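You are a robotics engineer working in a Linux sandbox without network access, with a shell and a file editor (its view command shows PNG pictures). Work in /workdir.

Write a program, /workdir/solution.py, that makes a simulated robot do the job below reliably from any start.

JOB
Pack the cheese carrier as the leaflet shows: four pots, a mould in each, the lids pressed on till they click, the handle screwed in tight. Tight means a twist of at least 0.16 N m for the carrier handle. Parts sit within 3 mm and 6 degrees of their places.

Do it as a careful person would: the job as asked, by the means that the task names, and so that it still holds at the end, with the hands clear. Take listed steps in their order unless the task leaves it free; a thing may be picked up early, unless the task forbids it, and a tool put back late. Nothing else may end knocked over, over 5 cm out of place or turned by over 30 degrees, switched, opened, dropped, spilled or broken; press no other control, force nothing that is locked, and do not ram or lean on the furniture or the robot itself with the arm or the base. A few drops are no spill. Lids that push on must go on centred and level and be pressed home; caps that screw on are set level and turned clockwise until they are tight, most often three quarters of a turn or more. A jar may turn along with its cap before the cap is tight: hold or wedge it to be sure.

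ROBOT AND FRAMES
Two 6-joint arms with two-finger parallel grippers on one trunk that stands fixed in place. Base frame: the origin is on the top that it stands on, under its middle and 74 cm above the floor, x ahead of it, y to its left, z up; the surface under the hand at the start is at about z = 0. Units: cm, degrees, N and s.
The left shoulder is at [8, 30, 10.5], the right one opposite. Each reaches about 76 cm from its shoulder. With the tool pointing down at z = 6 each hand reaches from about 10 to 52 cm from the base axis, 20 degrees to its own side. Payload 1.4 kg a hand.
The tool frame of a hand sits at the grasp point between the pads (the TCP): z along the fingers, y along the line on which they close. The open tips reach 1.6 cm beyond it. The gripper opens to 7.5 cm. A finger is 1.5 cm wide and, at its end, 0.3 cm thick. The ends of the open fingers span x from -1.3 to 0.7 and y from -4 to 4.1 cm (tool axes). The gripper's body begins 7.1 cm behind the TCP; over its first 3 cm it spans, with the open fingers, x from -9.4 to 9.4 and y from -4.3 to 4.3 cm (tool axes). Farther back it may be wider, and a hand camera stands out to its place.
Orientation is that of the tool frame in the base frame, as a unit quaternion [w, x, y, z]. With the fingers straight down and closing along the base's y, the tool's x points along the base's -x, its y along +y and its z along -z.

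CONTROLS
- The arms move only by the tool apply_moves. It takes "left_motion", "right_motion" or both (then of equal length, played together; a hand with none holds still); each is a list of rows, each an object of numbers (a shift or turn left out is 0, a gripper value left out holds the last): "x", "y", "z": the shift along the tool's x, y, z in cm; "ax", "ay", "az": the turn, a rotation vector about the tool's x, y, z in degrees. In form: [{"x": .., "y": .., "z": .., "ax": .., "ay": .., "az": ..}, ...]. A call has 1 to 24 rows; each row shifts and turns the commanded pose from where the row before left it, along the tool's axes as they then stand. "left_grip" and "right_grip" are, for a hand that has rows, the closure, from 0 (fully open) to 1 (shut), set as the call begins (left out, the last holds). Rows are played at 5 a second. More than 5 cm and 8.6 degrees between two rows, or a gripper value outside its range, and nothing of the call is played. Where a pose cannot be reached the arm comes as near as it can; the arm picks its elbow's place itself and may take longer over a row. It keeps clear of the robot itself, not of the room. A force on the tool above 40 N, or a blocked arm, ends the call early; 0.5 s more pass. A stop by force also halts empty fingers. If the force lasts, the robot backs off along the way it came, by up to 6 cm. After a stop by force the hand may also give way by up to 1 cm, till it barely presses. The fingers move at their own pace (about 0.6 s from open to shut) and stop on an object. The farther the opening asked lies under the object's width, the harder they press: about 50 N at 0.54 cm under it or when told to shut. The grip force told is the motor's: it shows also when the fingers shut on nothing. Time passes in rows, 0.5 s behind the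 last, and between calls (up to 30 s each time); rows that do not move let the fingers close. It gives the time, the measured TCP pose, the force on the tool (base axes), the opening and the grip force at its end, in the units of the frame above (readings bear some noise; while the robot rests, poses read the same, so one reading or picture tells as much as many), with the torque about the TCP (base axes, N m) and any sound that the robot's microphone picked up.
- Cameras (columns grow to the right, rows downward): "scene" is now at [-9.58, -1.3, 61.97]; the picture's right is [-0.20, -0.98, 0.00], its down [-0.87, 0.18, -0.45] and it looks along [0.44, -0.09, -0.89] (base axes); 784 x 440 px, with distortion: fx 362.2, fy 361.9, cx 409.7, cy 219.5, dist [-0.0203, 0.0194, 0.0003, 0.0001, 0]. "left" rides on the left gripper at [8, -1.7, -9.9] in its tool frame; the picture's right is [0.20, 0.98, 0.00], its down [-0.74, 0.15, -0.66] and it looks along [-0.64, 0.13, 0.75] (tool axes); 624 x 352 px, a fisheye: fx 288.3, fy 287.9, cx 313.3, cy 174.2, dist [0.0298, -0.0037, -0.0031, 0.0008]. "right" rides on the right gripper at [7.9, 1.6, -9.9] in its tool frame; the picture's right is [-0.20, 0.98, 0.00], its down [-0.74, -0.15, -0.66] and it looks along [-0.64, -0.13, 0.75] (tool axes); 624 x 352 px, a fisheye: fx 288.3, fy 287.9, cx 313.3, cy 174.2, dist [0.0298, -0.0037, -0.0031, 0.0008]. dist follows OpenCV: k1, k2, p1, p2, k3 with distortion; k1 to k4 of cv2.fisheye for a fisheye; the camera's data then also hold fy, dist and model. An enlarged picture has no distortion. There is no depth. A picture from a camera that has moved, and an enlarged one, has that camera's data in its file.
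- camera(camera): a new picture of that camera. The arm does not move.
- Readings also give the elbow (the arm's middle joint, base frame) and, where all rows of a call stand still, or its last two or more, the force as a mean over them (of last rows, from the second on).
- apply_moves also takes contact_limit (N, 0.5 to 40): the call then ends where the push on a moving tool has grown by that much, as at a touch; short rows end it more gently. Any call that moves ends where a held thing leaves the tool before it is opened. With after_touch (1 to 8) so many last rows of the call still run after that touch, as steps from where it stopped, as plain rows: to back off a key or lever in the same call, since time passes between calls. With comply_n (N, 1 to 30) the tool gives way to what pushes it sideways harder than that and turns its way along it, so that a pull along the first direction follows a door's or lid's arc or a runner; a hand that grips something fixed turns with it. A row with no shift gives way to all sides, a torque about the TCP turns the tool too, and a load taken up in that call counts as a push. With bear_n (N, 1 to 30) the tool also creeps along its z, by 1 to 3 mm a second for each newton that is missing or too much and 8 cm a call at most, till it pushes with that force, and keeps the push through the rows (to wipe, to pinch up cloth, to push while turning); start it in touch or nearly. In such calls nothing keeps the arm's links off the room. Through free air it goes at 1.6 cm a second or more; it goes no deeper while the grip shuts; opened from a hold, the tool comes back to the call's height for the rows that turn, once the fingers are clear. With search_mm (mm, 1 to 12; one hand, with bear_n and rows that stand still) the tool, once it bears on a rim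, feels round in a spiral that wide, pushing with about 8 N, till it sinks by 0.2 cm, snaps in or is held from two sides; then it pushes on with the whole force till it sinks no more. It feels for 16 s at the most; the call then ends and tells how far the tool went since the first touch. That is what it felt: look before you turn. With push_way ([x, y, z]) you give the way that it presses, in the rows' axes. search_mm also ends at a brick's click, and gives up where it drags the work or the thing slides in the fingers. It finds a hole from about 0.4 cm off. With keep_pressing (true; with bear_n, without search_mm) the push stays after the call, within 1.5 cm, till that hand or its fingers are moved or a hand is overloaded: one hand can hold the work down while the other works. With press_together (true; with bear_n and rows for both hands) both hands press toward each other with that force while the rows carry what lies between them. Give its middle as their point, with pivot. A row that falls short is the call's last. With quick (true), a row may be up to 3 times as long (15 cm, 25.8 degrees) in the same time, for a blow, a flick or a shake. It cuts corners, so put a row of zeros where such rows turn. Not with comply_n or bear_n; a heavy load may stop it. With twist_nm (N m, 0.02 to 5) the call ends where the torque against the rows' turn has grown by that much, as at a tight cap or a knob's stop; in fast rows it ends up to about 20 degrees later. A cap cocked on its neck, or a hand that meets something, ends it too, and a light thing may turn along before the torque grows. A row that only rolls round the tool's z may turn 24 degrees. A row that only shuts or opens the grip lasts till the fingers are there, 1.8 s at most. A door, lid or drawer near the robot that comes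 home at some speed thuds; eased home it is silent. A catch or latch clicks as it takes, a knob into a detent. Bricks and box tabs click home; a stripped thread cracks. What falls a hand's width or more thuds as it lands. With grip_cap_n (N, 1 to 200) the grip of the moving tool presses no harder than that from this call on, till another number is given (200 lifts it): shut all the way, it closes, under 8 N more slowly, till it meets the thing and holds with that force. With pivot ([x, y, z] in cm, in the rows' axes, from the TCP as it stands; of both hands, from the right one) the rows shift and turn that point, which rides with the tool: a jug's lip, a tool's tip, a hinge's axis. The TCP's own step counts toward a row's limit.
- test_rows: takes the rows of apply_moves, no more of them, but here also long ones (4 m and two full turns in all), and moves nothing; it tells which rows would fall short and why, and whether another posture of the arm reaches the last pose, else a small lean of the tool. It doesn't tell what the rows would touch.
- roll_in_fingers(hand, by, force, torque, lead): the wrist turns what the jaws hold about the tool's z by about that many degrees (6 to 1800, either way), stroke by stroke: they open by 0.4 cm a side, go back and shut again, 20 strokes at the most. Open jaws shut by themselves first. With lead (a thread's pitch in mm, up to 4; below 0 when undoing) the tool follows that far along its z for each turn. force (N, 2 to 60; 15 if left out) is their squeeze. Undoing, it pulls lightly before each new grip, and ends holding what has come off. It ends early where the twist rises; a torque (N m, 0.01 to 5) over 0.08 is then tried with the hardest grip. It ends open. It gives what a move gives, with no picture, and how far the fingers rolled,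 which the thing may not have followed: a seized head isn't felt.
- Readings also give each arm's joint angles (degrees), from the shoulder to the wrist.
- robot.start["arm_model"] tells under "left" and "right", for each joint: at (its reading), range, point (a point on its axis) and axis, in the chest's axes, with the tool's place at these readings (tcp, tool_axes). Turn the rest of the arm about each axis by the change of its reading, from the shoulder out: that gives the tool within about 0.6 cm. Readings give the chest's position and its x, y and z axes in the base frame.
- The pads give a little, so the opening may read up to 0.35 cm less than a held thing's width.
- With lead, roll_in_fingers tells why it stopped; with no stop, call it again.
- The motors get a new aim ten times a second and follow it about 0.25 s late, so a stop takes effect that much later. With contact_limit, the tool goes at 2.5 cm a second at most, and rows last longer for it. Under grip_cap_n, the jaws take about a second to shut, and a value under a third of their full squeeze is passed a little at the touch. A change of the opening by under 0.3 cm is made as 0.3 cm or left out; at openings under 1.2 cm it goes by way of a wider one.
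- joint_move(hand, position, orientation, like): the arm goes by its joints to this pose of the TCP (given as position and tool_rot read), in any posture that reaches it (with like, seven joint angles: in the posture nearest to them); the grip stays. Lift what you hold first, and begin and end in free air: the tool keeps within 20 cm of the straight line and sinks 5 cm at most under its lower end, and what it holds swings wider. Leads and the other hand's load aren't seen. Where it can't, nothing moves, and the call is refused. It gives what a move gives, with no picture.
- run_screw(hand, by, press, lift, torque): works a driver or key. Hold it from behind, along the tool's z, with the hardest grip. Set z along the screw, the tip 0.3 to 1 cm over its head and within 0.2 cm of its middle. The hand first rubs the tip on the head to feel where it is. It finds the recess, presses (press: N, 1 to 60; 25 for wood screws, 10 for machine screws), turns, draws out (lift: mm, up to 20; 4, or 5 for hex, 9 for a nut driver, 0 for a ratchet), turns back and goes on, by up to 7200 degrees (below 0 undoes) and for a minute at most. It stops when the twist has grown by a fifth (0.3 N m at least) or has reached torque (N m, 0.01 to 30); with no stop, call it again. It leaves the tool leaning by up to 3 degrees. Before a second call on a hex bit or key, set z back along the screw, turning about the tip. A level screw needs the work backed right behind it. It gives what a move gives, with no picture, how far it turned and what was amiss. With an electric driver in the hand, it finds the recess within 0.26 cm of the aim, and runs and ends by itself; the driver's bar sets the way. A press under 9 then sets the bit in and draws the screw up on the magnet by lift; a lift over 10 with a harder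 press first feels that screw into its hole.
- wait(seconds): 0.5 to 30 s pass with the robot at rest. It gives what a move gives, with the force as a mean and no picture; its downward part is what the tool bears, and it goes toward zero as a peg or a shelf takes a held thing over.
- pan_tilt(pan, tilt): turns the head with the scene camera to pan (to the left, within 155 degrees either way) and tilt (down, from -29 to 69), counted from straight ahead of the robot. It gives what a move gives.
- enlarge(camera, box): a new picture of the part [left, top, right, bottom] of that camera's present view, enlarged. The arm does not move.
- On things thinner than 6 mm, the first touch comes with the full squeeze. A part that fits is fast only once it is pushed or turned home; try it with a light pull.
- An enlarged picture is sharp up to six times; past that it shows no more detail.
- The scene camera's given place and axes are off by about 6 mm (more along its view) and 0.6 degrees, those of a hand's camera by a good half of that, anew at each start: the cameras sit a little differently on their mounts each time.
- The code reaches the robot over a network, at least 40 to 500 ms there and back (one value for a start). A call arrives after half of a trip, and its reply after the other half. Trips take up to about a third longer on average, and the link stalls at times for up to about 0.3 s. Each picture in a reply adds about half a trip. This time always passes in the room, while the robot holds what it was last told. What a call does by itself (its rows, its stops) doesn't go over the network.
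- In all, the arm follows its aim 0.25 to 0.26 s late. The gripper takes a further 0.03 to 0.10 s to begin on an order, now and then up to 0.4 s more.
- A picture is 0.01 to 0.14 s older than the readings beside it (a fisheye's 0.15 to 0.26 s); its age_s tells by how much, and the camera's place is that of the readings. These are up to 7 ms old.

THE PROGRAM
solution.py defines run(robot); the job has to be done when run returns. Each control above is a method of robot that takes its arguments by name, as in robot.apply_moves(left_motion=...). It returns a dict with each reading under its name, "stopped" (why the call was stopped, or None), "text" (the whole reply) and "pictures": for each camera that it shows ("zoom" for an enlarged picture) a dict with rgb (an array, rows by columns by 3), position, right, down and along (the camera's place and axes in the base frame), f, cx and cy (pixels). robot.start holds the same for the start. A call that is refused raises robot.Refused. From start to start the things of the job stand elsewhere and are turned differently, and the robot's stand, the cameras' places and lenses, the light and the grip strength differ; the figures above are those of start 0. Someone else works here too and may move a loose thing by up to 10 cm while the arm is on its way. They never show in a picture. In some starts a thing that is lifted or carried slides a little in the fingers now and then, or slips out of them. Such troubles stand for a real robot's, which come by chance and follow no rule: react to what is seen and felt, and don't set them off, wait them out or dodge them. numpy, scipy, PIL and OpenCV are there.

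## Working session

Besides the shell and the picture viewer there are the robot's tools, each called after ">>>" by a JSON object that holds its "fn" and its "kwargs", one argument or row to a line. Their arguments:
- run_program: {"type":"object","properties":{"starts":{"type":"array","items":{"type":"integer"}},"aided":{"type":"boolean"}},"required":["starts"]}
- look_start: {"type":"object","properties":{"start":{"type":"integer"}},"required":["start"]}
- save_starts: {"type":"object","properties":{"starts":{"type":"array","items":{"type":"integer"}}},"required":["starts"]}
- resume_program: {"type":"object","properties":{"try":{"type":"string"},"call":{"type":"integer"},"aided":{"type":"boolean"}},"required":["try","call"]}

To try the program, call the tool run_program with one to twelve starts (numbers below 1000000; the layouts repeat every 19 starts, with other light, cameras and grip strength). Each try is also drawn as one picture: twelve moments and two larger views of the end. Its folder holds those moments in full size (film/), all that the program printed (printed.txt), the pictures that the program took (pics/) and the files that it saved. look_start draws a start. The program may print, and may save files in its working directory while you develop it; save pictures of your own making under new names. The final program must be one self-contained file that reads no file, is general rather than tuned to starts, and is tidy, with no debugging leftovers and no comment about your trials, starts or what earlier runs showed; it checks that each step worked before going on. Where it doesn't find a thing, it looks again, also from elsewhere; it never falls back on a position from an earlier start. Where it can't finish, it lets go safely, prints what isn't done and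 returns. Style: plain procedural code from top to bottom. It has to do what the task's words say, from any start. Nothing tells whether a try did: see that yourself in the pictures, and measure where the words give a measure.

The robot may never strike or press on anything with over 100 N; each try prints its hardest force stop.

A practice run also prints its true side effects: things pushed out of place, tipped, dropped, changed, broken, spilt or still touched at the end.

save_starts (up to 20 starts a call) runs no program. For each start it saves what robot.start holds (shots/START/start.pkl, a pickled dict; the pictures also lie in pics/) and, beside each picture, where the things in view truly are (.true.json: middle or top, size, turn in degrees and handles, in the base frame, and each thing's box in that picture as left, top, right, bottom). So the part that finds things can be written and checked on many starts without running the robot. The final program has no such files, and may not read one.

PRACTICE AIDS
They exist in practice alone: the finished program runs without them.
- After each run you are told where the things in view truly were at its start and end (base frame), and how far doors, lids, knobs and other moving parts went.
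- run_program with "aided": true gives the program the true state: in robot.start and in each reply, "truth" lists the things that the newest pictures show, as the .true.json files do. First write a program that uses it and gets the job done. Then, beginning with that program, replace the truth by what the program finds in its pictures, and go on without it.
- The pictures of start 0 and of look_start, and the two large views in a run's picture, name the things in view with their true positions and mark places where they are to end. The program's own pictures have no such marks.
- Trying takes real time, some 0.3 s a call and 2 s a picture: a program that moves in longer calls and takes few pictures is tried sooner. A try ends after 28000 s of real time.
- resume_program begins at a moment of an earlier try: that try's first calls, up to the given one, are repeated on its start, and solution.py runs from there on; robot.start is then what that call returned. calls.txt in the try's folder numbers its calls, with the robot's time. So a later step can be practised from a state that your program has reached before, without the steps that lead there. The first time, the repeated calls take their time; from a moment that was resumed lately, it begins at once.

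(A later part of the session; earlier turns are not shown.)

```bash
cd /workdir; d=$(ls -d runs/* | tail -1); cat $d/printed.txt | grep -v '^right_\|^chest'; ls $d/pics | head -30
```

```text
clock: 1.0
left_position: [39.51, 29.54, 14.66]
left_tool_rot: [-0.012, 0.0, 1.0, -0.003]
left_contact_force: [-0.6, 0.4, 0.5]
left_torque: [0.04, 0.01, -0.01]
left_grip_width: 7.51
left_gripper_force: 0.0
left_joint angles: [0.6, 26.2, 0.0, 67.5, 87.7, 89.7, 0.5]
left_elbow: [19.71, 29.88, 34.2]
left hand out of reach, approached as far as the arm can: row 2 (row 2: joint 4 at its end (1 is at the shoulder); short by 0.5 cm and 0.0 degrees)
left joints allow a turn about the tool's z of: [120.0, -120.0]
head pan, tilt: [6.4, 54.9]
['stopped', 'text', 'clock', 'left_position', 'left_tool_rot', 'left_contact_force', 'left_torque', 'left_grip_width', 'left_gripper_force', 'left_joint angles', 'left_elbow', 'left hand out of reach, approached as far as the arm can', 'right_position', 'right_tool_rot', 'right_contact_force', 'right_torque', 'right_grip_width', 'right_gripper_force', 'right_joint angles', 'right_elbow', "left joints allow a turn about the tool's z of", 'chest position', 'chest axes', 'head pan, tilt', 'pictures']
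up8 1.0 [39.51, 29.54, 14.66] [-0.012, 0.0, 1.0, -0.003] [-0.6, 0.4, 0.5] [0.6, 26.2, 0.0, 67.5, 87.7, 89.7, 0.5] [] None wall 0.9
zero 1.7 [39.53, 29.54, 14.65] [-0.012, 0.0, 1.0, -0.003] [-1.6, 0.0, -1.0] [0.6, 26.3, 0.0, 67.5, 87.6, 89.7, 0.5] [] None wall 1.5
zero 2.5 [39.53, 29.54, 14.65] [-0.012, 0.0, 1.0, -0.003] [-1.4, 0.3, -0.7] [0.6, 26.3, 0.0, 67.5, 87.6, 89.7, 0.5] [] None wall 2.0
y.2 3.3 [39.54, 29.68, 14.61] [-0.012, -0.001, 1.0, -0.003] [-1.0, -0.3, -0.5] [0.4, 26.2, 0.0, 67.5, 87.6, 89.7, 0.5] [] None wall 2.6
y.2 4.0 [39.62, 29.86, 14.63] [-0.011, -0.002, 1.0, -0.002] [1.4, -0.1, 1.0] [0.1, 26.4, 0.0, 67.3, 87.6, 89.8, 0.3] [] None wall 3.2
y.2 4.8 [39.61, 30.05, 14.6] [-0.012, -0.002, 1.0, -0.002] [-0.2, 0.6, 0.5] [-0.2, 26.5, 0.0, 67.3, 87.6, 89.8, 0.0] [] None wall 4.0
y.2 5.6 [39.67, 30.42, 14.65] [-0.011, -0.002, 1.0, -0.002] [2.7, -0.2, 1.1] [-0.8, 26.5, 0.0, 67.2, 87.6, 89.8, -0.6] [] None wall 4.6
y-.2 6.3 [39.65, 30.32, 14.63] [-0.011, -0.001, 1.0, -0.003] [0.2, -0.1, 0.0] [-0.6, 26.5, 0.0, 67.2, 87.7, 89.8, -0.5] [] None wall 6.3
y-.2 7.1 [39.65, 30.23, 14.57] [-0.012, 0.0, 1.0, -0.003] [0.5, 0.2, 0.1] [-0.4, 26.5, 0.0, 67.3, 87.6, 89.8, -0.4] [] None wall 6.9
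y-.2 7.9 [39.63, 30.06, 14.58] [-0.012, 0.0, 1.0, -0.003] [0.0, -0.7, 0.5] [-0.2, 26.5, 0.0, 67.3, 87.6, 89.7, -0.2] [] None wall 7.6
y-.2 8.6 [39.64, 29.79, 14.58] [-0.012, 0.0, 1.0, -0.003] [0.3, 1.0, 0.5] [0.2, 26.5, 0.0, 67.3, 87.6, 89.7, 0.2] [] None wall 8.2
x.2 9.4 [39.49, 29.69, 14.37] [-0.016, 0.0, 1.0, -0.003] [1.6, 0.7, 0.1] [0.4, 26.5, 0.0, 67.9, 87.5, 89.7, 0.4] [] None wall 8.7
x.2 10.2 [39.25, 29.7, 14.35] [-0.017, 0.0, 1.0, -0.002] [0.7, -0.3, 0.6] [0.3, 26.0, 0.0, 68.7, 87.2, 89.7, 0.4] [] None wall 9.3
x.2 10.9 [39.16, 29.73, 14.38] [-0.017, -0.001, 1.0, -0.002] [1.3, -0.7, 0.6] [0.3, 25.7, 0.0, 69.0, 87.2, 89.7, 0.4] [] None wall 9.9
x.2 11.7 [38.9, 29.73, 14.36] [-0.017, -0.001, 1.0, -0.002] [2.8, 0.0, 1.6] [0.3, 25.0, 0.0, 70.1, 86.8, 89.7, 0.4] [] None wall 11.6
x-.2 12.5 [39.0, 29.74, 14.46] [-0.015, -0.001, 1.0, -0.002] [-0.1, 0.0, -0.1] [0.3, 25.1, 0.0, 69.6, 87.0, 89.7, 0.4] [] None wall 13.1
x-.2 13.3 [39.26, 29.72, 14.55] [-0.011, -0.001, 1.0, -0.003] [-0.8, -0.5, 1.0] [0.3, 25.4, 0.0, 68.9, 87.0, 89.7, 0.4] [] None wall 14.4
x-.2 14.0 [39.41, 29.74, 14.53] [-0.012, -0.001, 1.0, -0.003] [0.1, 0.2, -0.9] [0.3, 25.8, 0.0, 68.4, 87.1, 89.7, 0.4] [] None wall 15.8
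x-.2 14.8 [39.63, 29.74, 14.56] [-0.011, -0.001, 1.0, -0.003] [-0.7, 0.1, -0.5] [0.3, 26.4, 0.0, 67.5, 87.4, 89.7, 0.4] [] None wall 17.0
wait 16.4 [39.68, 29.73, 14.54] [-0.011, -0.001, 1.0, -0.002] [-0.8, -0.4, 0.5] [0.3, 26.5, 0.0, 67.3, 87.5, 89.7, 0.4] [] None wall 18.9
clock: 16.4
left_position: [39.68, 29.73, 14.54]
left_tool_rot: [-0.011, -0.001, 1.0, -0.002]
left_contact_force: [-0.8, -0.4, 0.5]
left_mean force: [-1.16, 0.27, -0.62]
left_torque: [0.02, 0.01, 0.01]
left_grip_width: 7.51
left_gripper_force: 0.1
left_joint angles: [0.3, 26.5, 0.0, 67.3, 87.5, 89.7, 0.4]
left_elbow: [19.81, 29.89, 34.09]
head pan, tilt: [6.4, 54.9]
{'stopped': None, 'text': 'left hand would fall short: row 1, 2 (row 1: joint 4 at its end (1 is at the shoulder); short by 23.0 cm and 0.0 degrees; no clear posture reaches the last pose from here)', 'left hand would fall short': 'row 1, 2 (row 1: joint 4 at its end (1 is at the shoulder); short by 23.0 cm and 0.0 degrees; no clear posture reaches the last pose from here)', 'pictures': {}}
taken
['stopped', 'text', 'taken', 'pictures']
clock: 17.6
left_position: [39.68, 29.73, 14.54]
left_tool_rot: [-0.011, -0.001, 1.0, -0.002]
left_contact_force: [-1.3, -1.0, 0.1]
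left_torque: [0.01, 0.02, -0.04]
left_grip_width: 7.51
left_gripper_force: 0.0
left_joint angles: [0.3, 26.5, 0.0, 67.3, 87.5, 89.7, 0.4]
left_elbow: [19.81, 29.89, 34.09]
head pan, tilt: [0.0, 54.9]
pan 17.6 [39.68, 29.73, 14.54] [-0.011, -0.001, 1.0, -0.002] [-1.3, -1.0, 0.1] [0.3, 26.5, 0.0, 67.3, 87.5, 89.7, 0.4] [] None wall 24.1
clock: 18.7
left_position: [30.3, 14.84, 15.99]
left_tool_rot: [0.002, 0.001, 1.0, -0.006]
left_contact_force: [0.4, 0.6, 0.2]
left_torque: [-0.02, 0.02, -0.02]
left_grip_width: 7.51
left_gripper_force: 0.0
left_joint angles: [27.6, 11.5, 0.0, 83.9, 84.1, 89.5, 27.5]
left_elbow: [12.41, 26.61, 36.41]
head pan, tilt: [0.0, 54.9]
jm 18.7 [30.3, 14.84, 15.99] [0.002, 0.001, 1.0, -0.006] [0.4, 0.6, 0.2] [27.6, 11.5, 0.0, 83.9, 84.1, 89.5, 27.5] [] None wall 25.6
jm 19.5 [29.94, 14.54, 15.96] [-0.002, 0.0, 1.0, -0.004] [-0.6, 1.1, 0.4] [28.3, 11.5, 0.0, 84.0, 84.4, 89.5, 28.4] [] None wall 27.1
jm 20.2 [29.97, 14.0, 15.99] [0.0, 0.0, 1.0, -0.005] [-1.0, 0.7, 0.1] [29.1, 12.0, 0.0, 83.3, 84.4, 89.4, 29.1] [] None wall 28.4
shut 21.8 [29.97, 13.99, 16.04] [0.001, 0.002, 1.0, -0.001] [-1.1, 0.7, 0.3] [29.4, 12.2, 0.0, 83.0, 84.7, 89.9, 29.2] [] None wall 30.5
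clock: 21.8
left_position: [29.97, 13.99, 16.04]
left_tool_rot: [0.001, 0.002, 1.0, -0.001]
left_contact_force: [-1.1, 0.7, 0.3]
left_mean force: [-0.76, 0.79, -0.87]
left_torque: [-0.04, 0.01, -0.04]
left_grip_width: 0.0
left_gripper_force: 43.9
left_joint angles: [29.4, 12.2, 0.0, 83.0, 84.7, 89.9, 29.2]
left_elbow: [12.59, 26.31, 36.31]
left joints allow a turn about the tool's z of: [150.0, -90.0]
head pan, tilt: [0.0, 54.9]
2.63 times; it has an f, cx and cy of its own
{'position': array([22.01, 12.47, 26.01]), 'right': array([-0.2013,  0.9795, -0.0024]), 'down': array([0.7376, 0.1532, 0.6576]), 'along': array([ 0.6445,  0.1306, -0.7533]), 'f': 758.7, 'cx': 322.2, 'cy': 294.5, 'age_s': 0.235, 'rgb': (624, 624, 3)}
000_left.json
000_left.png
000_right.json
000_right.png
000_scene.json
000_scene.png
025_left.json
025_left.png
032_zoom.json
032_zoom.png
```

View /workdir/runs/004_start16/pics/032_zoom.png

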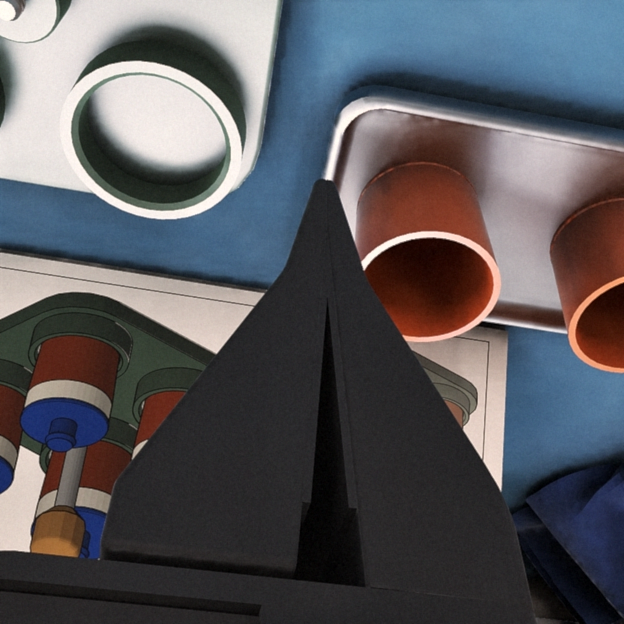

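```bash
cd /workdir; ls runs/004_start16/film; python3 -c "
import cv2,glob
f=sorted(glob.glob('runs/004_start16/film/*'))
print(cv2.imread(f[-1]).shape)"; cat runs/004_start16/calls.txt | tail -12; cat runs/004_start16/pics/032_zoom.json
```

```text
00_0s.png
01_0s.png
02_6s.png
03_6s.png
04_11s.png
05_11s.png
06_16s.png
07_16s.png
08_22s.png
09_22s.png
10_22s.png
11_22s.png
(400, 640, 3)
17 13.3 s apply_moves
18 14.0 s apply_moves
19 14.8 s apply_moves
20 16.4 s wait
21 16.4 s test_rows
22 16.5 s camera
23 17.6 s pan_tilt
24 18.7 s joint_move
25 19.5 s joint_move
26 20.2 s joint_move
27 21.8 s apply_moves
28 21.9 s enlarge
{"position": [22.01, 12.47, 26.01], "right": [-0.2013, 0.9795, -0.0024], "down": [0.7376, 0.1532, 0.6576], "along": [0.6445, 0.1306, -0.7533], "f": 758.7, "cx": 322.2, "cy": 294.5, "age_s": 0.235}
```

```bash
mkdir -p /workdir/dev; cd /workdir/dev; cat > kin.py <<'EOF'
import numpy as np, pickle
from scipy.spatial.transform import Rotation as Rot
def rot(axis,deg):
    a=np.asarray(axis,float); n=np.linalg.norm(a)
    if n<1e-9: return np.eye(3)
    a=a/n; t=np.radians(deg); K=np.array([[0,-a[2],a[1]],[a[2],0,-a[0]],[-a[1],a[0],0]])
    return np.eye(3)+np.sin(t)*K+(1-np.cos(t))*K@K
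S=pickle.load(open('/workdir/shots/0/start.pkl','rb'))
M=S['arm_model']; CH=np.array(S['chest position'])
J=[0,1,3,4,5,6]
def fk(hand,q):
    m=M[hand]; R=np.eye(3); t=np.zeros(3); pts=[]; axs=[]
    for k,j in enumerate(J):
        p=np.array(m['point'][j])+CH; a=np.array(m['axis'][j]); a=a/np.linalg.norm(a)
        pts.append(R@p+t); axs.append(R@a)
        Q=rot(a,q[k]-m['at'][j]); t=t+R@(p-Q@p); R=R@Q
    return R@(np.array(m['tcp'])+CH)+t, R@np.array(m['tool_axes']).T, np.array(pts), np.array(axs)
def ik(hand,p,R,q0=None):
    m=M[hand]; lo,hi=np.array([m['range'][j] for j in J]).T
    if q0 is None:
        q=np.array([m['at'][j] for j in J]); b=np.array(m['point'][0])
        az=np.degrees(np.arctan2(p[1]-b[1],p[0]-b[0])); q[0]=az*m['axis'][0][2]
    else: q=np.array(q0,float)
    for it in range(60):
        pp,RR,pts,axs=fk(hand,q)
        e=np.r_[p-pp,20*Rot.from_matrix(R@RR.T).as_rotvec()]
        if np.linalg.norm(e)<0.01: break
        Jm=np.vstack([np.cross(axs,pp-pts).T,20*axs.T])
        dq=np.degrees(np.linalg.solve(Jm.T@Jm+0.5*np.eye(6),Jm.T@e))
        q=q+dq*min(1,25/np.abs(dq).max())
    marg=np.minimum(q-lo,hi-q)
    return q,np.linalg.norm(e),marg
def orient(heading,lean):
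    return rot([0,0,1],heading)@rot([0,1,0],-lean)@np.diag([-1.,1,-1])
if __name__=='__main__':
    print(orient(0,20))
    for lean in (0,10,15,20,25,30,35,40,50):
        row=[]
        for z in (2,5,8,11,14,17,20):
            ok=[r for r in np.arange(8,66,1.) if (lambda q,e,m:e<0.05 and m.min()>2 and q[2]>15)(*ik('right',np.array([6+r,-30,z]),orient(0,lean)))]
            row.append((int(min(ok)),int(max(ok))) if ok else None)
        print(lean,row)
    print(ik('right',np.array([56,-30,11.]),orient(0,30)))
EOF
python3 kin.py
```

```text
[[-0.93969262  0.          0.34202014]
 [ 0.          1.          0.        ]
 [-0.34202014  0.         -0.93969262]]
0 [(8, 46), (8, 44), (8, 42), (8, 39), (10, 34), (20, 25), None]
10 [(8, 50), (8, 49), (8, 48), (8, 46), (8, 43), (12, 39), (19, 32)]
15 [(8, 53), (8, 52), (8, 50), (8, 49), (8, 46), (10, 43), (15, 39)]
20 [(8, 55), (8, 54), (8, 53), (8, 51), (8, 49), (9, 47), (13, 43)]
25 [(8, 57), (8, 56), (8, 55), (8, 53), (8, 52), (8, 50), (11, 47)]
30 [(8, 59), (8, 58), (8, 57), (8, 56), (8, 54), (8, 52), (9, 50)]
35 [(9, 61), (8, 61), (8, 59), (8, 58), (8, 56), (8, 55), (8, 52)]
40 [(11, 64), (9, 63), (8, 62), (8, 60), (8, 59), (8, 57), (8, 55)]
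50 [(16, 65), (14, 65), (12, 65), (10, 65), (8, 64), (8, 62), (8, 60)]
(array([1.51934898e-02, 3.35703136e+01, 6.67514874e+01, 4.96764126e+01,
       9.00040859e+01, 1.71686695e-02]), np.float64(0.004971168008386929), array([148.01519349,  84.42968636,  64.75148738,  38.32358742,
        87.99591409, 117.98283133]))
```

```bash
cd /workdir/dev; cat > vis.py <<'EOF'
import numpy as np, cv2, json
from scipy.ndimage import map_coordinates
from scipy.optimize import least_squares
def load(path):
    c=json.load(open(path.replace('.png','.json')))
    for k in('position','right','down','along','dist'):
        if k in c: c[k]=np.array(c[k],float)
    c['rgb']=cv2.imread(path)[:,:,::-1].copy()
    return c
def proj(c,P):
    d=np.asarray(P,float)-c['position']
    x=d@c['right']/(d@c['along']); y=d@c['down']/(d@c['along'])
    if c.get('model')=='fisheye':
        r=np.hypot(x,y)+1e-12; t=np.arctan(r); k=c['dist']
        s=t*(1+k[0]*t**2+k[1]*t**4+k[2]*t**6+k[3]*t**8)/r; x,y=x*s,y*s
    elif 'dist' in c:
        k=c['dist']; r2=x*x+y*y; s=1+k[0]*r2+k[1]*r2**2+k[4]*r2**3
        x,y=x*s+2*k[2]*x*y+k[3]*(r2+2*x*x),y*s+k[2]*(r2+2*y*y)+2*k[3]*x*y
    return np.stack([c['cx']+c['f']*x,c['cy']+c.get('fy',c['f'])*y],-1)
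def ray(c,u,v):
    d=c['along']+c['right']*(u-c['cx'])/c['f']+c['down']*(v-c['cy'])/c['f']; return d/np.linalg.norm(d)
def onz(c,u,v,z):
    d=ray(c,u,v); return c['position']+d*(z-c['position'][2])/d[2]
def circ(x,y,z,r,a0=0,a1=360,n=60):
    a=np.radians(np.linspace(a0,a1,n)); return np.c_[x+r*np.cos(a),y+r*np.sin(a),np.full(n,z)]
def draw(c,curves,scale=2,crop=None,col=(255,255,0)):
    im=cv2.resize(c['rgb'],None,fx=scale,fy=scale,interpolation=cv2.INTER_CUBIC)
    for P in curves:
        for u,v in (proj(c,P)+0.5)*scale-0.5: cv2.circle(im,(int(round(u)),int(round(v))),1,col,-1)
    if crop: im=im[crop[1]*scale:crop[3]*scale,crop[0]*scale:crop[2]*scale]
    return im[:,:,::-1]
def edges(c,P,w):
    p=proj(c,P); t=np.gradient(p,axis=0); t/=np.linalg.norm(t,axis=1)[:,None]; n=np.c_[t[:,1],-t[:,0]]
    s=np.arange(-w,w+.01,.25); q=p[:,None]+n[:,None]*s[None,:,None]
    im=cv2.GaussianBlur(c['rgb'].astype(np.float32),(0,0),0.8)
    v=np.stack([map_coordinates(im[...,k],[q[...,1],q[...,0]],order=3,mode='nearest') for k in range(3)],-1)
    g=np.linalg.norm(np.gradient(v,axis=1),axis=2); i=g.argmax(1)
    return p+n*s[i][:,None],n,g.max(1)*((i>0)&(i<len(s)-1))
def fit(views,x0,ws=(5,3,2,2)):
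    x=np.array(x0,float)
    for w in ws:
        E=[[edges(c,P,w) for P in f(x)] for c,f in views]
        def res(x):
            return np.concatenate([((proj(c,P)-e[0])*e[1]).sum(1)*(e[2]>0.4) for (c,f),Es in zip(views,E) for P,e in zip(f(x),Es)])
        r=least_squares(res,x,loss='cauchy',f_scale=0.5); x=r.x
    return x,np.median(np.abs(r.fun))
EOF
cat > g1.py <<'EOF'
from vis import *
np.set_printoptions(precision=3,suppress=True)
c=load('../runs/003_start16/pics/006_zoom.png')
for uv in [(301,102),(512,122),(271,272),(497,298),(395,195)]: print(onz(c,*uv,2.6))
print(onz(c,226,102,2.6),onz(c,379,102,2.6),onz(c,236,102,2.6),onz(c,369,102,2.6))
def model(x):
    X,Y,yaw,s,ro,ri,zb,rb,zp,zf=x[:10]; z=2.6; out=[]
    for k in range(4):
        a=np.radians(yaw+45+90*k); cx,cy=X+s*2**.5*np.cos(a),Y+s*2**.5*np.sin(a)
        out+=[circ(cx,cy,z,ro),circ(cx,cy,z,ri),circ(cx,cy,zp,ro,120,240,20)]
    out+=[circ(X,Y,zb,rb)]
    return out
ctr=np.mean([onz(c,*uv,2.6) for uv in [(301,102),(512,122),(271,272),(497,298)]],0)
x,e=fit([(c,model)],[ctr[0],ctr[1],0,4.4,3.25,2.8,2.8,1.35,1.2,1.2])
print(x,e)
cv2.imwrite('../pics/a.png',draw(c,model(x),3,(160,20,620,430),(255,0,0)))
EOF
python3 g1.py
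```

```text
[37.601  8.33   2.6  ]
[37.54  -0.576  2.6  ]
[29.069  8.415  2.6  ]
[28.866 -0.529  2.6  ]
[33.296  3.919  2.6  ]
[37.248 11.472  2.6  ] [37.969  5.062  2.6  ] [37.295 11.053  2.6  ] [37.922  5.481  2.6  ]
[33.354  3.904 -0.456  4.449  3.239  2.839  2.584  1.331  0.998  1.2  ] 0.01193407996527585
```

View /workdir/pics/a.png

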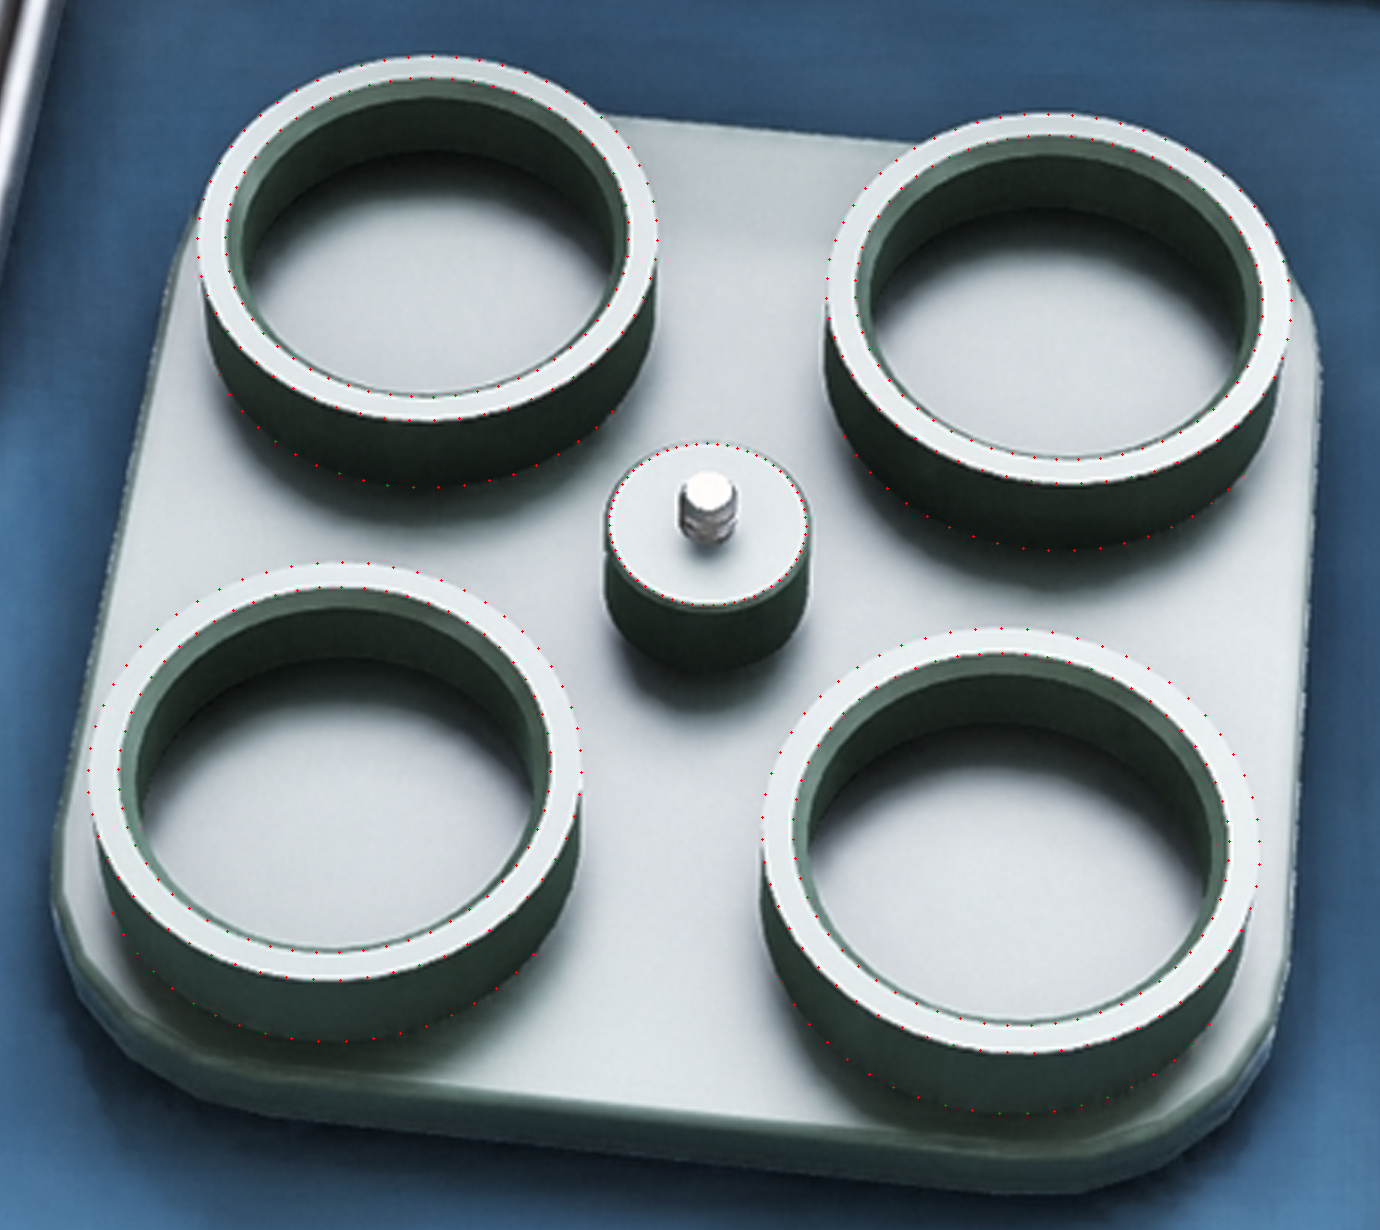

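```bash
cd /workdir; cat > dev/mv.py <<'EOF'
import numpy as np, time
from scipy.spatial.transform import Rotation as Rot
np.set_printoptions(precision=2,suppress=True,linewidth=200)
S={}
def rot(v): return Rot.from_rotvec(np.asarray(v,float),degrees=True).as_matrix()
def orient(heading,lean): return rot([0,0,heading])@rot([0,-lean,0])@np.diag([-1.,1,-1])
def pose(hand):
    r=S['r']; w,x,y,z=r[hand+'_tool_rot']
    return np.array(r[hand+'_position']),Rot.from_quat([x,y,z,w]).as_matrix()
def call(name,**kw):
    r=getattr(S['robot'],name)(**kw)
    if 'clock' in r: S['r']=r
    known=('stopped','text','clock','pictures','truth','chest position','chest axes','head pan, tilt','taken')
    ex={k:v for k,v in r.items() if k not in known and not k.startswith(('left_','right_')) and 'joints allow' not in k}
    if r['stopped'] or (ex and name!='enlarge'): print('   !',name,r['stopped'],ex)
    return r
def rows(p0,R0,p1,R1,step=3.0,turn=8.0):
    v=Rot.from_matrix(R0.T@R1).as_rotvec(degrees=True); d=np.asarray(p1)-p0
    n=int(max(1,np.ceil(np.linalg.norm(d)/step),np.ceil(np.linalg.norm(v)/turn)))
    return [dict(zip(('x','y','z','ax','ay','az'),map(float,np.r_[(R0@rot(v*k/n)).T@d/n,v/n]))) for k in range(n)]
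def go(hand,p,R=None,step=3.0,**kw):
    p0,R0=pose(hand); R=R0 if R is None else R
    rw=rows(p0,R0,p,R,step)
    for k in range(0,len(rw),24): r=call('apply_moves',**{hand+'_motion':rw[k:k+24]},**kw)
    return r
def settle(hand,p,R,tol=0.12,n=3):
    for i in range(n):
        if np.linalg.norm(pose(hand)[0]-p)<tol: break
        go(hand,p,R)
def grip(hand,v,**kw): return call('apply_moves',**{hand+'_motion':[{'z':0.0}],hand+'_grip':v},**kw)
def show(tag,hand):
    r=S['r']; p,R=pose(hand)
    print(tag,'t',r['clock'],'p',p,'z',R[:,2],'F',r[hand+'_contact_force'],'T',r[hand+'_torque'],'w',r[hand+'_grip_width'],r[hand+'_gripper_force'],'q',r[hand+'_joint angles'])
def proj(c,P):
    d=np.asarray(P,float)-c['position']
    x=d@c['right']/(d@c['along']); y=d@c['down']/(d@c['along'])
    return np.stack([c['cx']+c['f']*x,c['cy']+c.get('fy',c['f'])*y],-1)
def zoom_scene(P,half):
    c=S['robot'].start['pictures']['scene']; u,v=proj(c,P)
    return call('enlarge',camera='scene',box=[int(u-half*1.77),int(v-half),int(u+half*1.77),int(v+half)])
def zoom(hand,box): 
    r=call('enlarge',camera=hand,box=box); p=r['pictures']['zoom']; print('zoom',box,p['rgb'].shape,p['f'],p['cx'],p['cy'],p['along']); return r
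EOF
cat dev/mv.py > solution.py; cat >> solution.py <<'EOF'
def run(robot):
    S['robot']=robot; S['r']=robot.start; t0=time.time()
    zoom_scene([23.7,-25.1,2],38)
    zoom_scene([35,-15,3],38)
    zoom('right',[0,0,624,352]); print(time.time()-t0)
    zoom('right',[140,0,492,352]); print(time.time()-t0)
    go('right',[24,-25,13],orient(0,0)); go('right',[24,-25,8],orient(0,0)); show('h','right')
    zoom('right',[150,0,470,200])
    go('right',[31.3,-19.3,10],orient(0,20)); go('right',[31.3,-19.3,6],orient(0,20)); show('l','right')
    zoom('right',[200,0,430,230])
    go('right',[31.3,-19.3,11],orient(0,20));go('right',[39.8,-19.3,9],orient(0,20)); show('m','right')
    zoom('right',[200,0,430,230])
    go('right',[32,-25,13],orient(0,10)); go('right',[24,-28,12],orient(70,30));go('right',[23.7,-29,6.5],orient(85,40)); show('end','right')
    zoom('right',[200,30,430,260])
    go('right',[25,-25,15],orient(40,20)); go('right',[27,-5,15],orient(90,20)); show('side','right')
    zoom_scene([27,-10,20],70)
    go('left',[30,25,14],orient(-40,20));go('left',[25,15,14],orient(-90,40)); show('l','left')
    zoom('left',[100,0,524,352])
    go('left',[32,25,14],orient(0,10));go('left',[39.1,27.3,9],orient(0,10)); show('l','left')
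    zoom('left',[200,0,430,230])
EOF
```

```text
(no output)
```

>>> {"fn": "run_program", "kwargs": {
  "starts": [7]
}}

```text
start 7: the program ran to its end; ended at 27 s after 26 calls; force stops 0; side effects: none; picture: runs/005_start7/film.png
truly, at the start (base frame, cm): cheese carrier middle [32.3, 4.0, 1.9], turned -90.0 degrees; cheese pot middle [39.1, 44.1, 3.1], turned -90.0 degrees; cheese mould middle [39.8, -10.9, 3.2], turned -90.0 degrees; cheese pot middle [39.1, 35.7, 3.1], turned -90.0 degrees; cheese mould middle [39.8, -19.3, 3.2], turned -90.0 degrees; cheese pot middle [37.8, 26.9, 3.1], turned -156.0 degrees; cheese mould middle [39.8, -27.7, 3.2], turned -90.0 degrees; cheese pot middle [39.1, 18.9, 3.1], turned -90.0 degrees; cheese mould middle [39.8, -36.1, 3.2], turned -90.0 degrees; cheese lid middle [31.3, -10.9, 1.7], turned -90.0 degrees; cheese lid middle [31.3, -19.3, 1.7], turned -90.0 degrees; cheese lid middle [31.3, -27.7, 1.7], turned -90.0 degrees; cheese lid middle [31.3, -36.1, 1.7], turned -90.0 degrees; carrier handle middle [23.7, -25.1, 2.1], turned -97.0 degrees; steel tray middle [39.1, 31.5, 0.7], turned -90.0 degrees; steel tray middle [31.8, -23.5, 0.7], turned -90.0 degrees
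truly, at the end (base frame, cm): cheese carrier middle [32.3, 4.0, 1.9], turned -90.0 degrees; cheese pot middle [39.1, 44.1, 3.1], turned -90.0 degrees; cheese mould middle [39.8, -10.9, 3.2], turned -90.0 degrees; cheese pot middle [39.1, 35.7, 3.1], turned -90.0 degrees; cheese mould middle [39.8, -19.3, 3.2], turned -90.0 degrees; cheese pot middle [37.8, 26.9, 3.1], turned -156.0 degrees; cheese mould middle [39.8, -27.7, 3.2], turned -90.0 degrees; cheese pot middle [39.1, 18.9, 3.1], turned -90.0 degrees; cheese mould middle [39.8, -36.1, 3.2], turned -90.0 degrees; cheese lid middle [31.3, -10.9, 1.7], turned -90.0 degrees; cheese lid middle [31.3, -19.3, 1.7], turned -90.0 degrees; cheese lid middle [31.3, -27.7, 1.7], turned -90.0 degrees; cheese lid middle [31.3, -36.1, 1.7], turned -90.0 degrees; carrier handle middle [23.7, -25.1, 2.1], turned -97.0 degrees; steel tray middle [39.1, 31.5, 0.7], turned -90.0 degrees; blue t-shirt middle [56.9, 41.6, 3.3], its own corners (two of the hem, then the upper outer ends) [[50.4, 41.4, 0.1], [55.8, 41.0, 0.1], [60.5, 31.8, 0.1], [51.6, 48.9, 0.1]], the middle of its top edge [63.6, 40.5, 0.2], 18% lying open
zoom [0, 0, 624, 352] (624, 624, 3) 145.5 311.8 311.8 [ 0.61 -0.13 -0.78]
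6.2306907176971436
zoom [140, 0, 492, 352] (624, 624, 3) 386.8 305.5 307.6 [ 0.61 -0.13 -0.78]
8.324136734008789
h t 3.5 p [ 23.77 -25.     8.27] z [-0.  0. -1.] F [-0.4, 0.6, 0.9] T [-0.03, 0.04, -0.03] w 7.5 0.0 q [12.7, -9.0, 0.0, 122.5, 66.6, 90.0, 12.8]
zoom [150, 0, 470, 200] (624, 624, 3) 441.9 320.0 460.7 [ 0.64 -0.13 -0.76]
l t 6.1 p [ 31.5  -19.16   6.3 ] z [ 0.34  0.01 -0.94] F [1.4, 0.8, 0.8] T [0.0, 0.0, 0.0] w 7.5 0.1 q [24.2, -5.6, 0.0, 123.9, 43.0, 97.9, 22.8]
zoom [200, 0, 430, 230] (624, 624, 3) 653.2 306.6 481.5 [ 0.86 -0.13 -0.49]
m t 8.5 p [ 39.77 -19.34   9.24] z [ 0.34 -0.01 -0.94] F [-1.7, -0.4, -0.4] T [-0.02, -0.01, 0.0] w 7.5 0.2 q [18.5, 9.9, 0.0, 101.0, 50.2, 96.6, 17.7]
zoom [200, 0, 430, 230] (624, 624, 3) 653.2 306.6 481.5 [ 0.86 -0.14 -0.49]
end t 13.9 p [ 23.58 -28.98   6.63] z [ 0.05  0.64 -0.77] F [1.3, -0.4, 0.4] T [-0.03, 0.1, 0.03] w 7.5 0.1 q [-20.1, -14.4, 0.0, 133.5, 73.6, 51.8, -109.7]
zoom [200, 30, 430, 260] (624, 624, 3) 682.3 306.8 397.8 [ 0.21  0.96 -0.17]
side t 18.1 p [27.19 -5.11 14.93] z [ 0.01  0.33 -0.94] F [-1.4, -1.7, -2.3] T [0.01, 0.01, -0.02] w 7.5 0.0 q [48.0, 5.5, 0.0, 92.7, 66.7, 77.4, -39.5]
l t 22.1 p [24.98 14.99 14.11] z [ 0.   -0.64 -0.77] F [0.6, 1.5, 0.5] T [0.03, 0.01, -0.01] w 7.5 0.0 q [22.0, -19.9, 0.0, 120.5, 61.8, 53.4, -61.9]
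zoom [100, 0, 524, 352] (624, 624, 3) 297.7 314.8 308.2 [ 0.14 -0.98 -0.16]
l t 26.7 p [38.92 27.45  9.06] z [ 0.17  0.   -0.99] F [-1.5, 0.1, -1.0] T [0.03, -0.02, 0.0] w 7.5 0.1 q [4.3, 13.6, 0.0, 96.2, 60.5, 91.1, 4.8]
zoom [200, 0, 430, 230] (624, 624, 3) 653.2 306.6 481.5 [ 0.76  0.14 -0.64]
```

```bash
cd /workdir; d=$(ls -d runs/* | tail -1); cat > dev/sheet.py <<'EOF'
import sys,cv2,numpy as np,os
out=sys.argv[1]; cols=int(sys.argv[2]); W=int(sys.argv[3]); fs=sys.argv[4:]
ims=[]
for f in fs:
    im=cv2.imread(f); s=W/im.shape[1]; im=cv2.resize(im,None,fx=s,fy=s,interpolation=cv2.INTER_AREA)[:, :W]
    cv2.putText(im,os.path.basename(f)[:-4],(4,16),0,0.5,(0,255,255),1); ims.append(im)
rows=[]
for k in range(0,len(ims),cols):
    H=max(i.shape[0] for i in ims[k:k+cols]); r=np.zeros((H,W*cols,3),np.uint8)
    for j,i in enumerate(ims[k:k+cols]): r[:i.shape[0],j*W:j*W+i.shape[1]]=i
    rows.append(r)
cv2.imwrite(out,np.vstack(rows))
EOF
f=($d/pics/*zoom.png); python3 dev/sheet.py pics/a.png 2 700 ${f[@]:0:6};  python3 dev/sheet.py pics/b.png 3 560 ${f[@]:6}
```

```text
(no output)
```

View /workdir/pics/a.png

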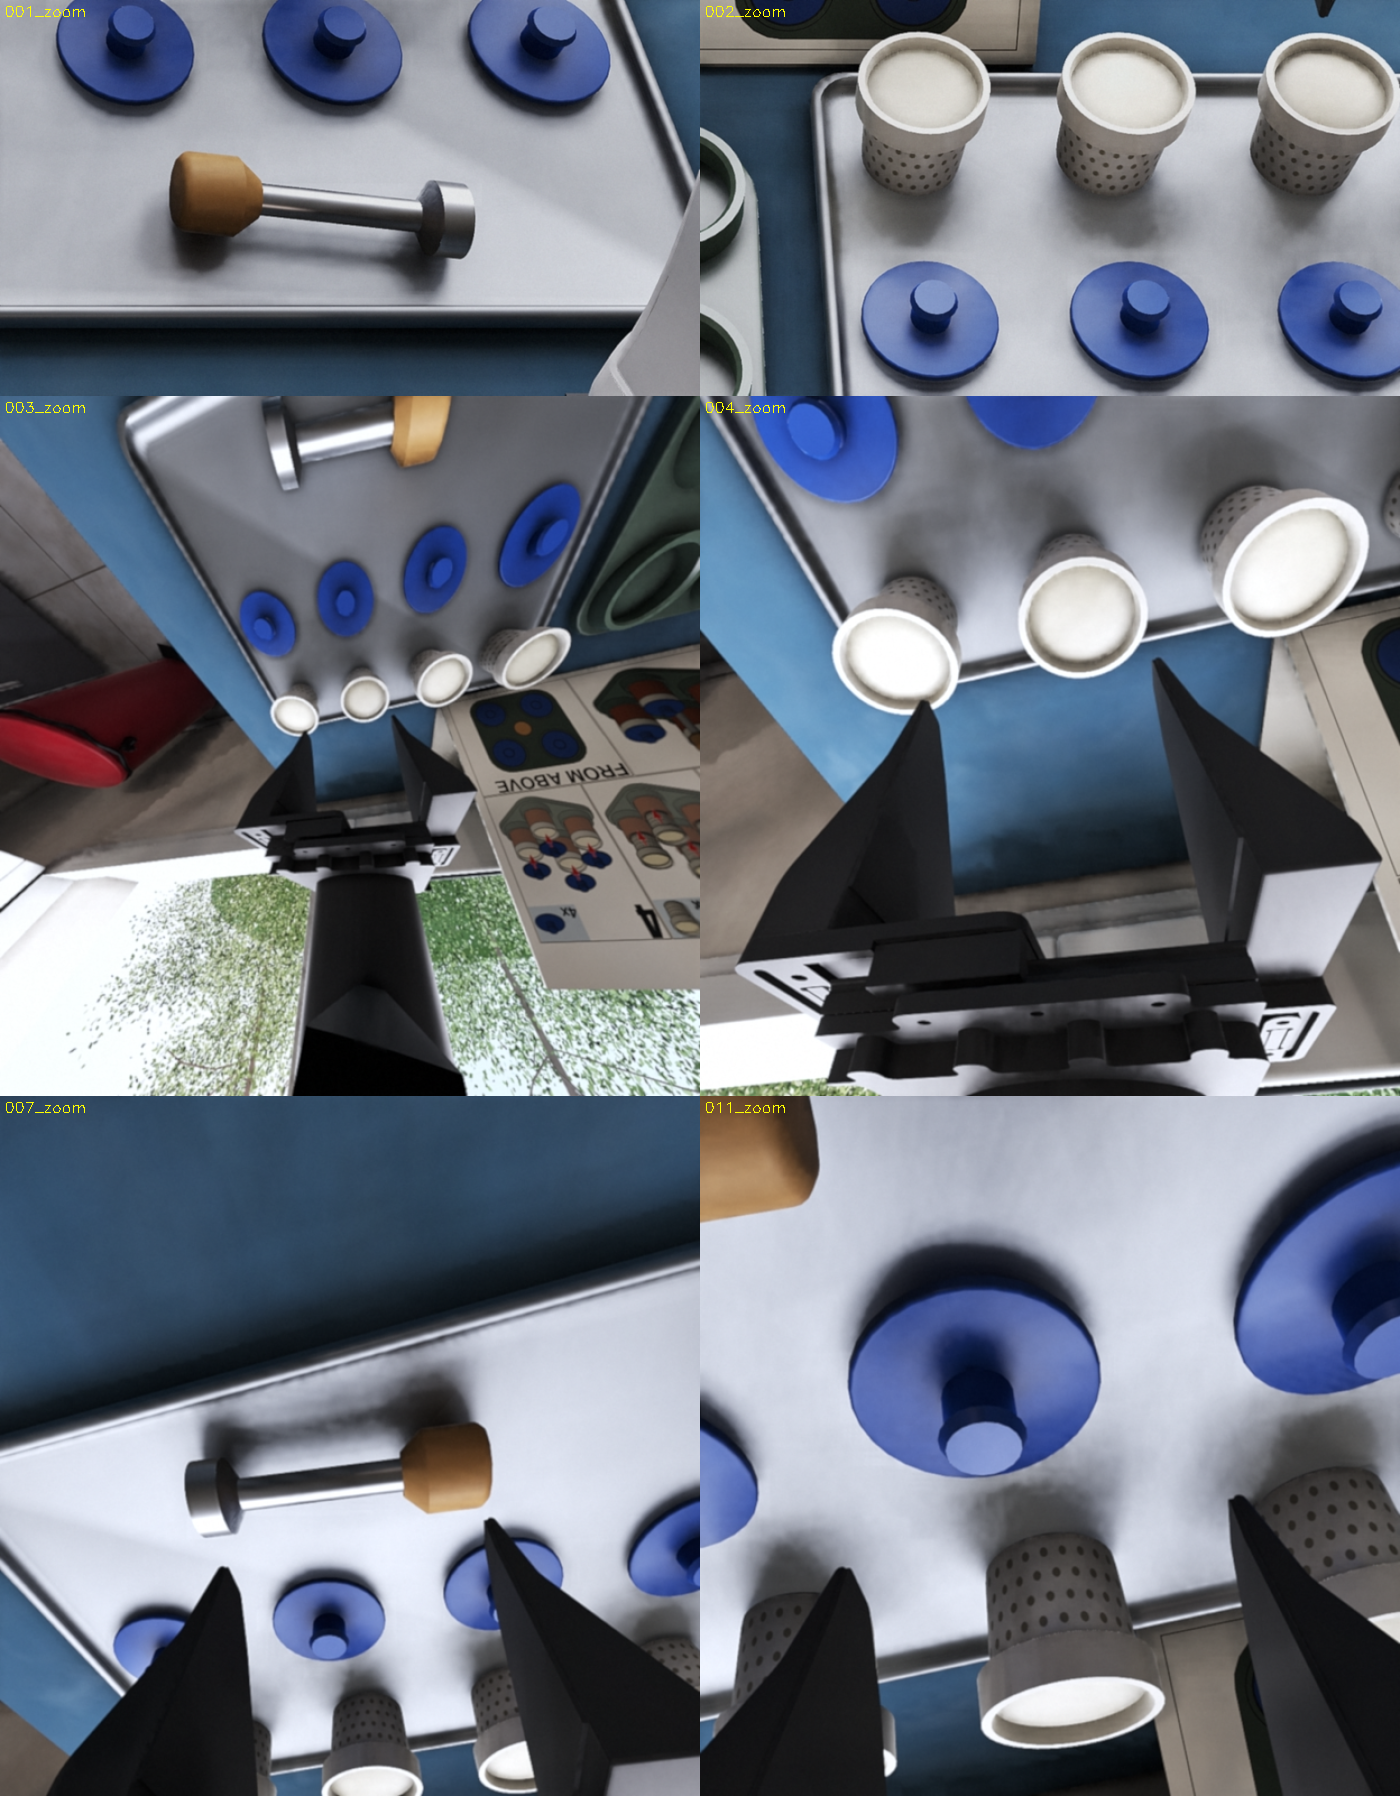

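View /workdir/pics/b.png

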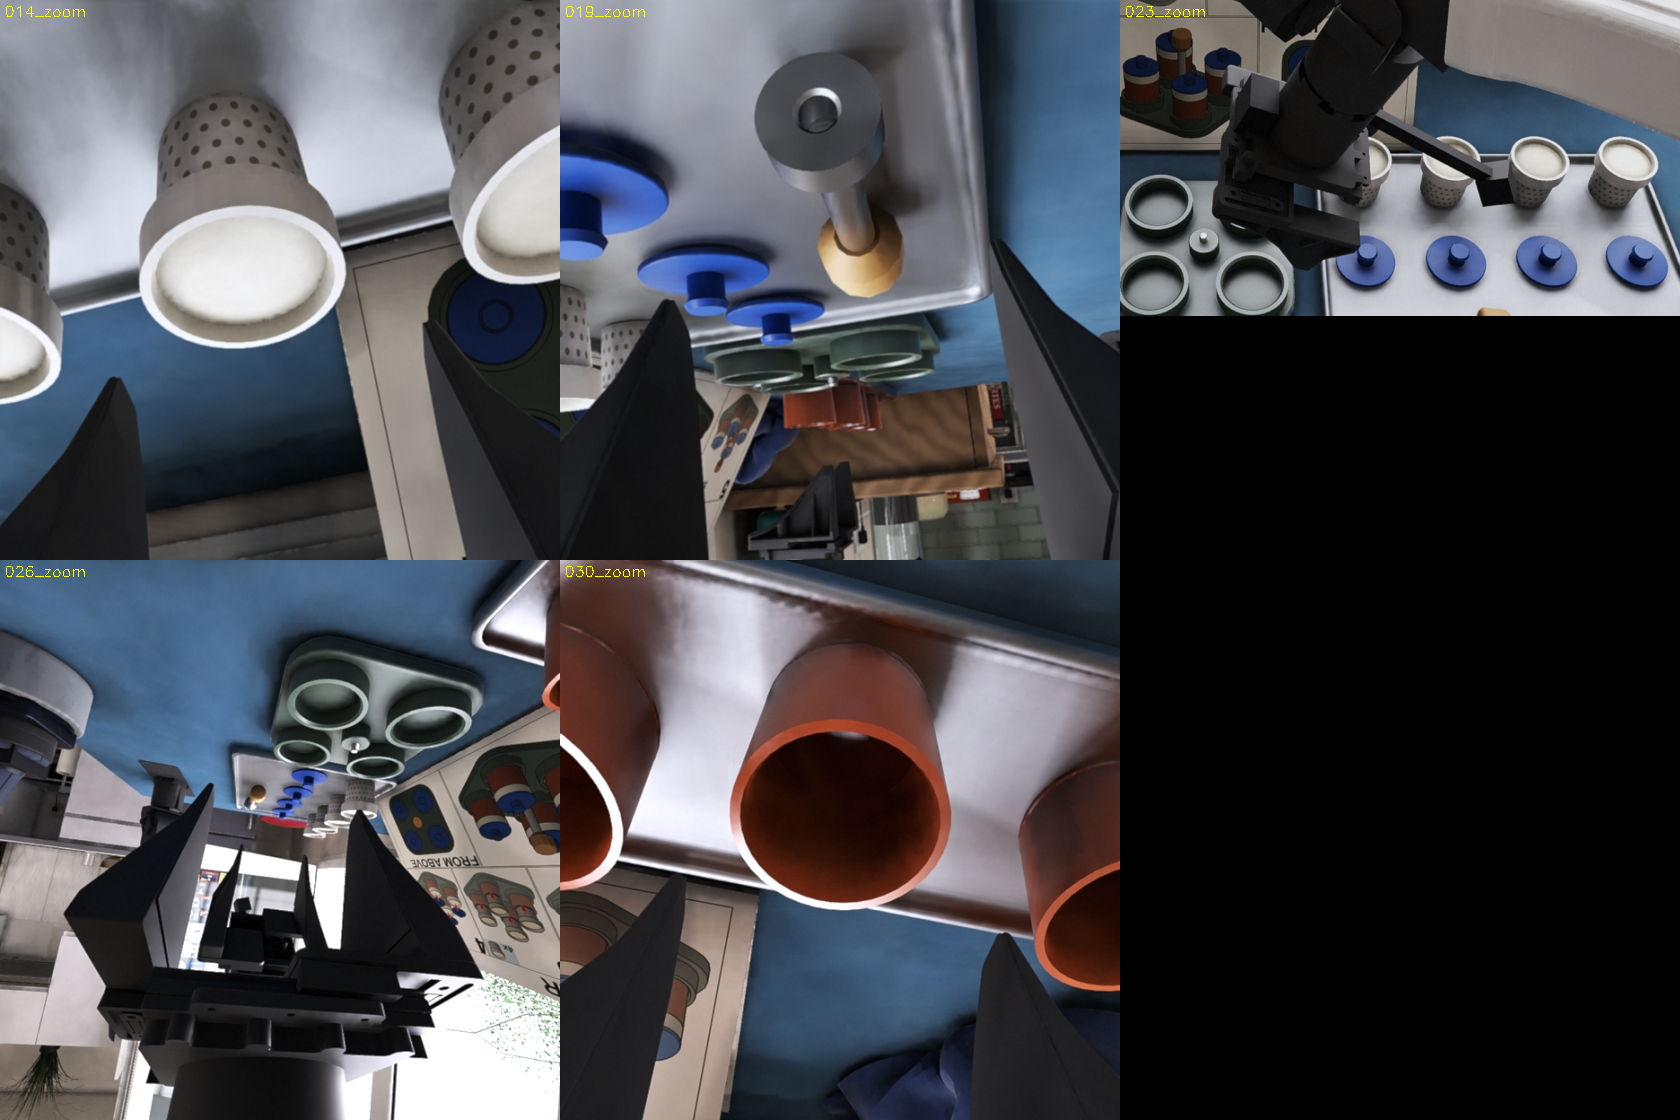

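```bash
cd /workdir/dev; cat > g2.py <<'EOF'
from vis import *
from scipy.spatial.transform import Rotation as Rot
np.set_printoptions(precision=3,suppress=True)
D='../runs/005_start7/pics/'
def T(x,P): return P@Rot.from_rotvec([x[3],x[4],0],degrees=True).as_matrix().T+x[:3]
def at(c,u,v,rpx,r): 
    d=ray(c,u,v); return c['position']+d*r*c['f']/rpx/(d@c['along'])
out=[]
# pot
c=load(D+'030_zoom.png'); k=624/560
p=at(c,(841-560)*k,(815-560)*k,110*k,2.675)
def pot(x): return [T(x,circ(0,0,0,2.675)),T(x,circ(0,0,0,x[5])),T(x,circ(0,0,-4.85,2.675,130,230,20))]
x,e=fit([(c,pot)],[*p,0,0,2.4],(14,8,4,2,2)); print('pot',x,e); out.append(draw(c,pot(x)+[T(x,circ(0,0,-5,2.55,130,230,20))],2,(170,60,460,410)))
c=load(D+'014_zoom.png')
p=at(c,243*k,276*k,103*k,2.675)
def mo(x): return [T(x,circ(0,0,0,2.675)),T(x,circ(0,0,0,x[5])),T(x,circ(0,0,x[6],2.675,120,240,20)),T(x,circ(0,0,-5.2,x[7],120,240,20))]
x,e=fit([(c,mo)],[*p,0,0,2.4,-1.6,2.2],(14,8,4,2,2)); print('mould',x,e); out.append(draw(c,mo(x),2,(130,60,420,410)))
c=load(D+'011_zoom.png'); k=624/700
p=at(c,275*k,(1382-1096)*k,126*k,2.75)
def lid(x): return [T(x,circ(0,0,0,2.75)),T(x,circ(0,0,x[5],x[6]))]
x,e=fit([(c,lid)],[*p,0,0,1.7,0.75],(14,8,4,2,2)); print('lid',x,e); out.append(draw(c,lid(x),2,(100,60,390,410)))
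cv2.imwrite('../pics/a.png',np.hstack(out))
c=load(D+'001_zoom.png'); im=cv2.resize(c['rgb'][150:310,170:550,::-1],None,fx=4,fy=4,interpolation=cv2.INTER_CUBIC)
c2=load(D+'019_zoom.png'); im2=cv2.resize(c2['rgb'][230:400,40:420,::-1],None,fx=4,fy=4,interpolation=cv2.INTER_CUBIC)
cv2.imwrite('../pics/b.png',np.vstack([im,im2]))
EOF
python3 g2.py
```

```text
pot [37.794 27.184  4.782  2.204 -6.963  2.673] 0.01386465195964845
mould [ 40.185 -19.993   5.091  -2.594   2.686   2.675  -2.042   1.978] 0.05213424873384233
lid [ 31.769 -20.255   0.331  -3.062   1.978   1.613   0.798] 0.02529196746937401
```

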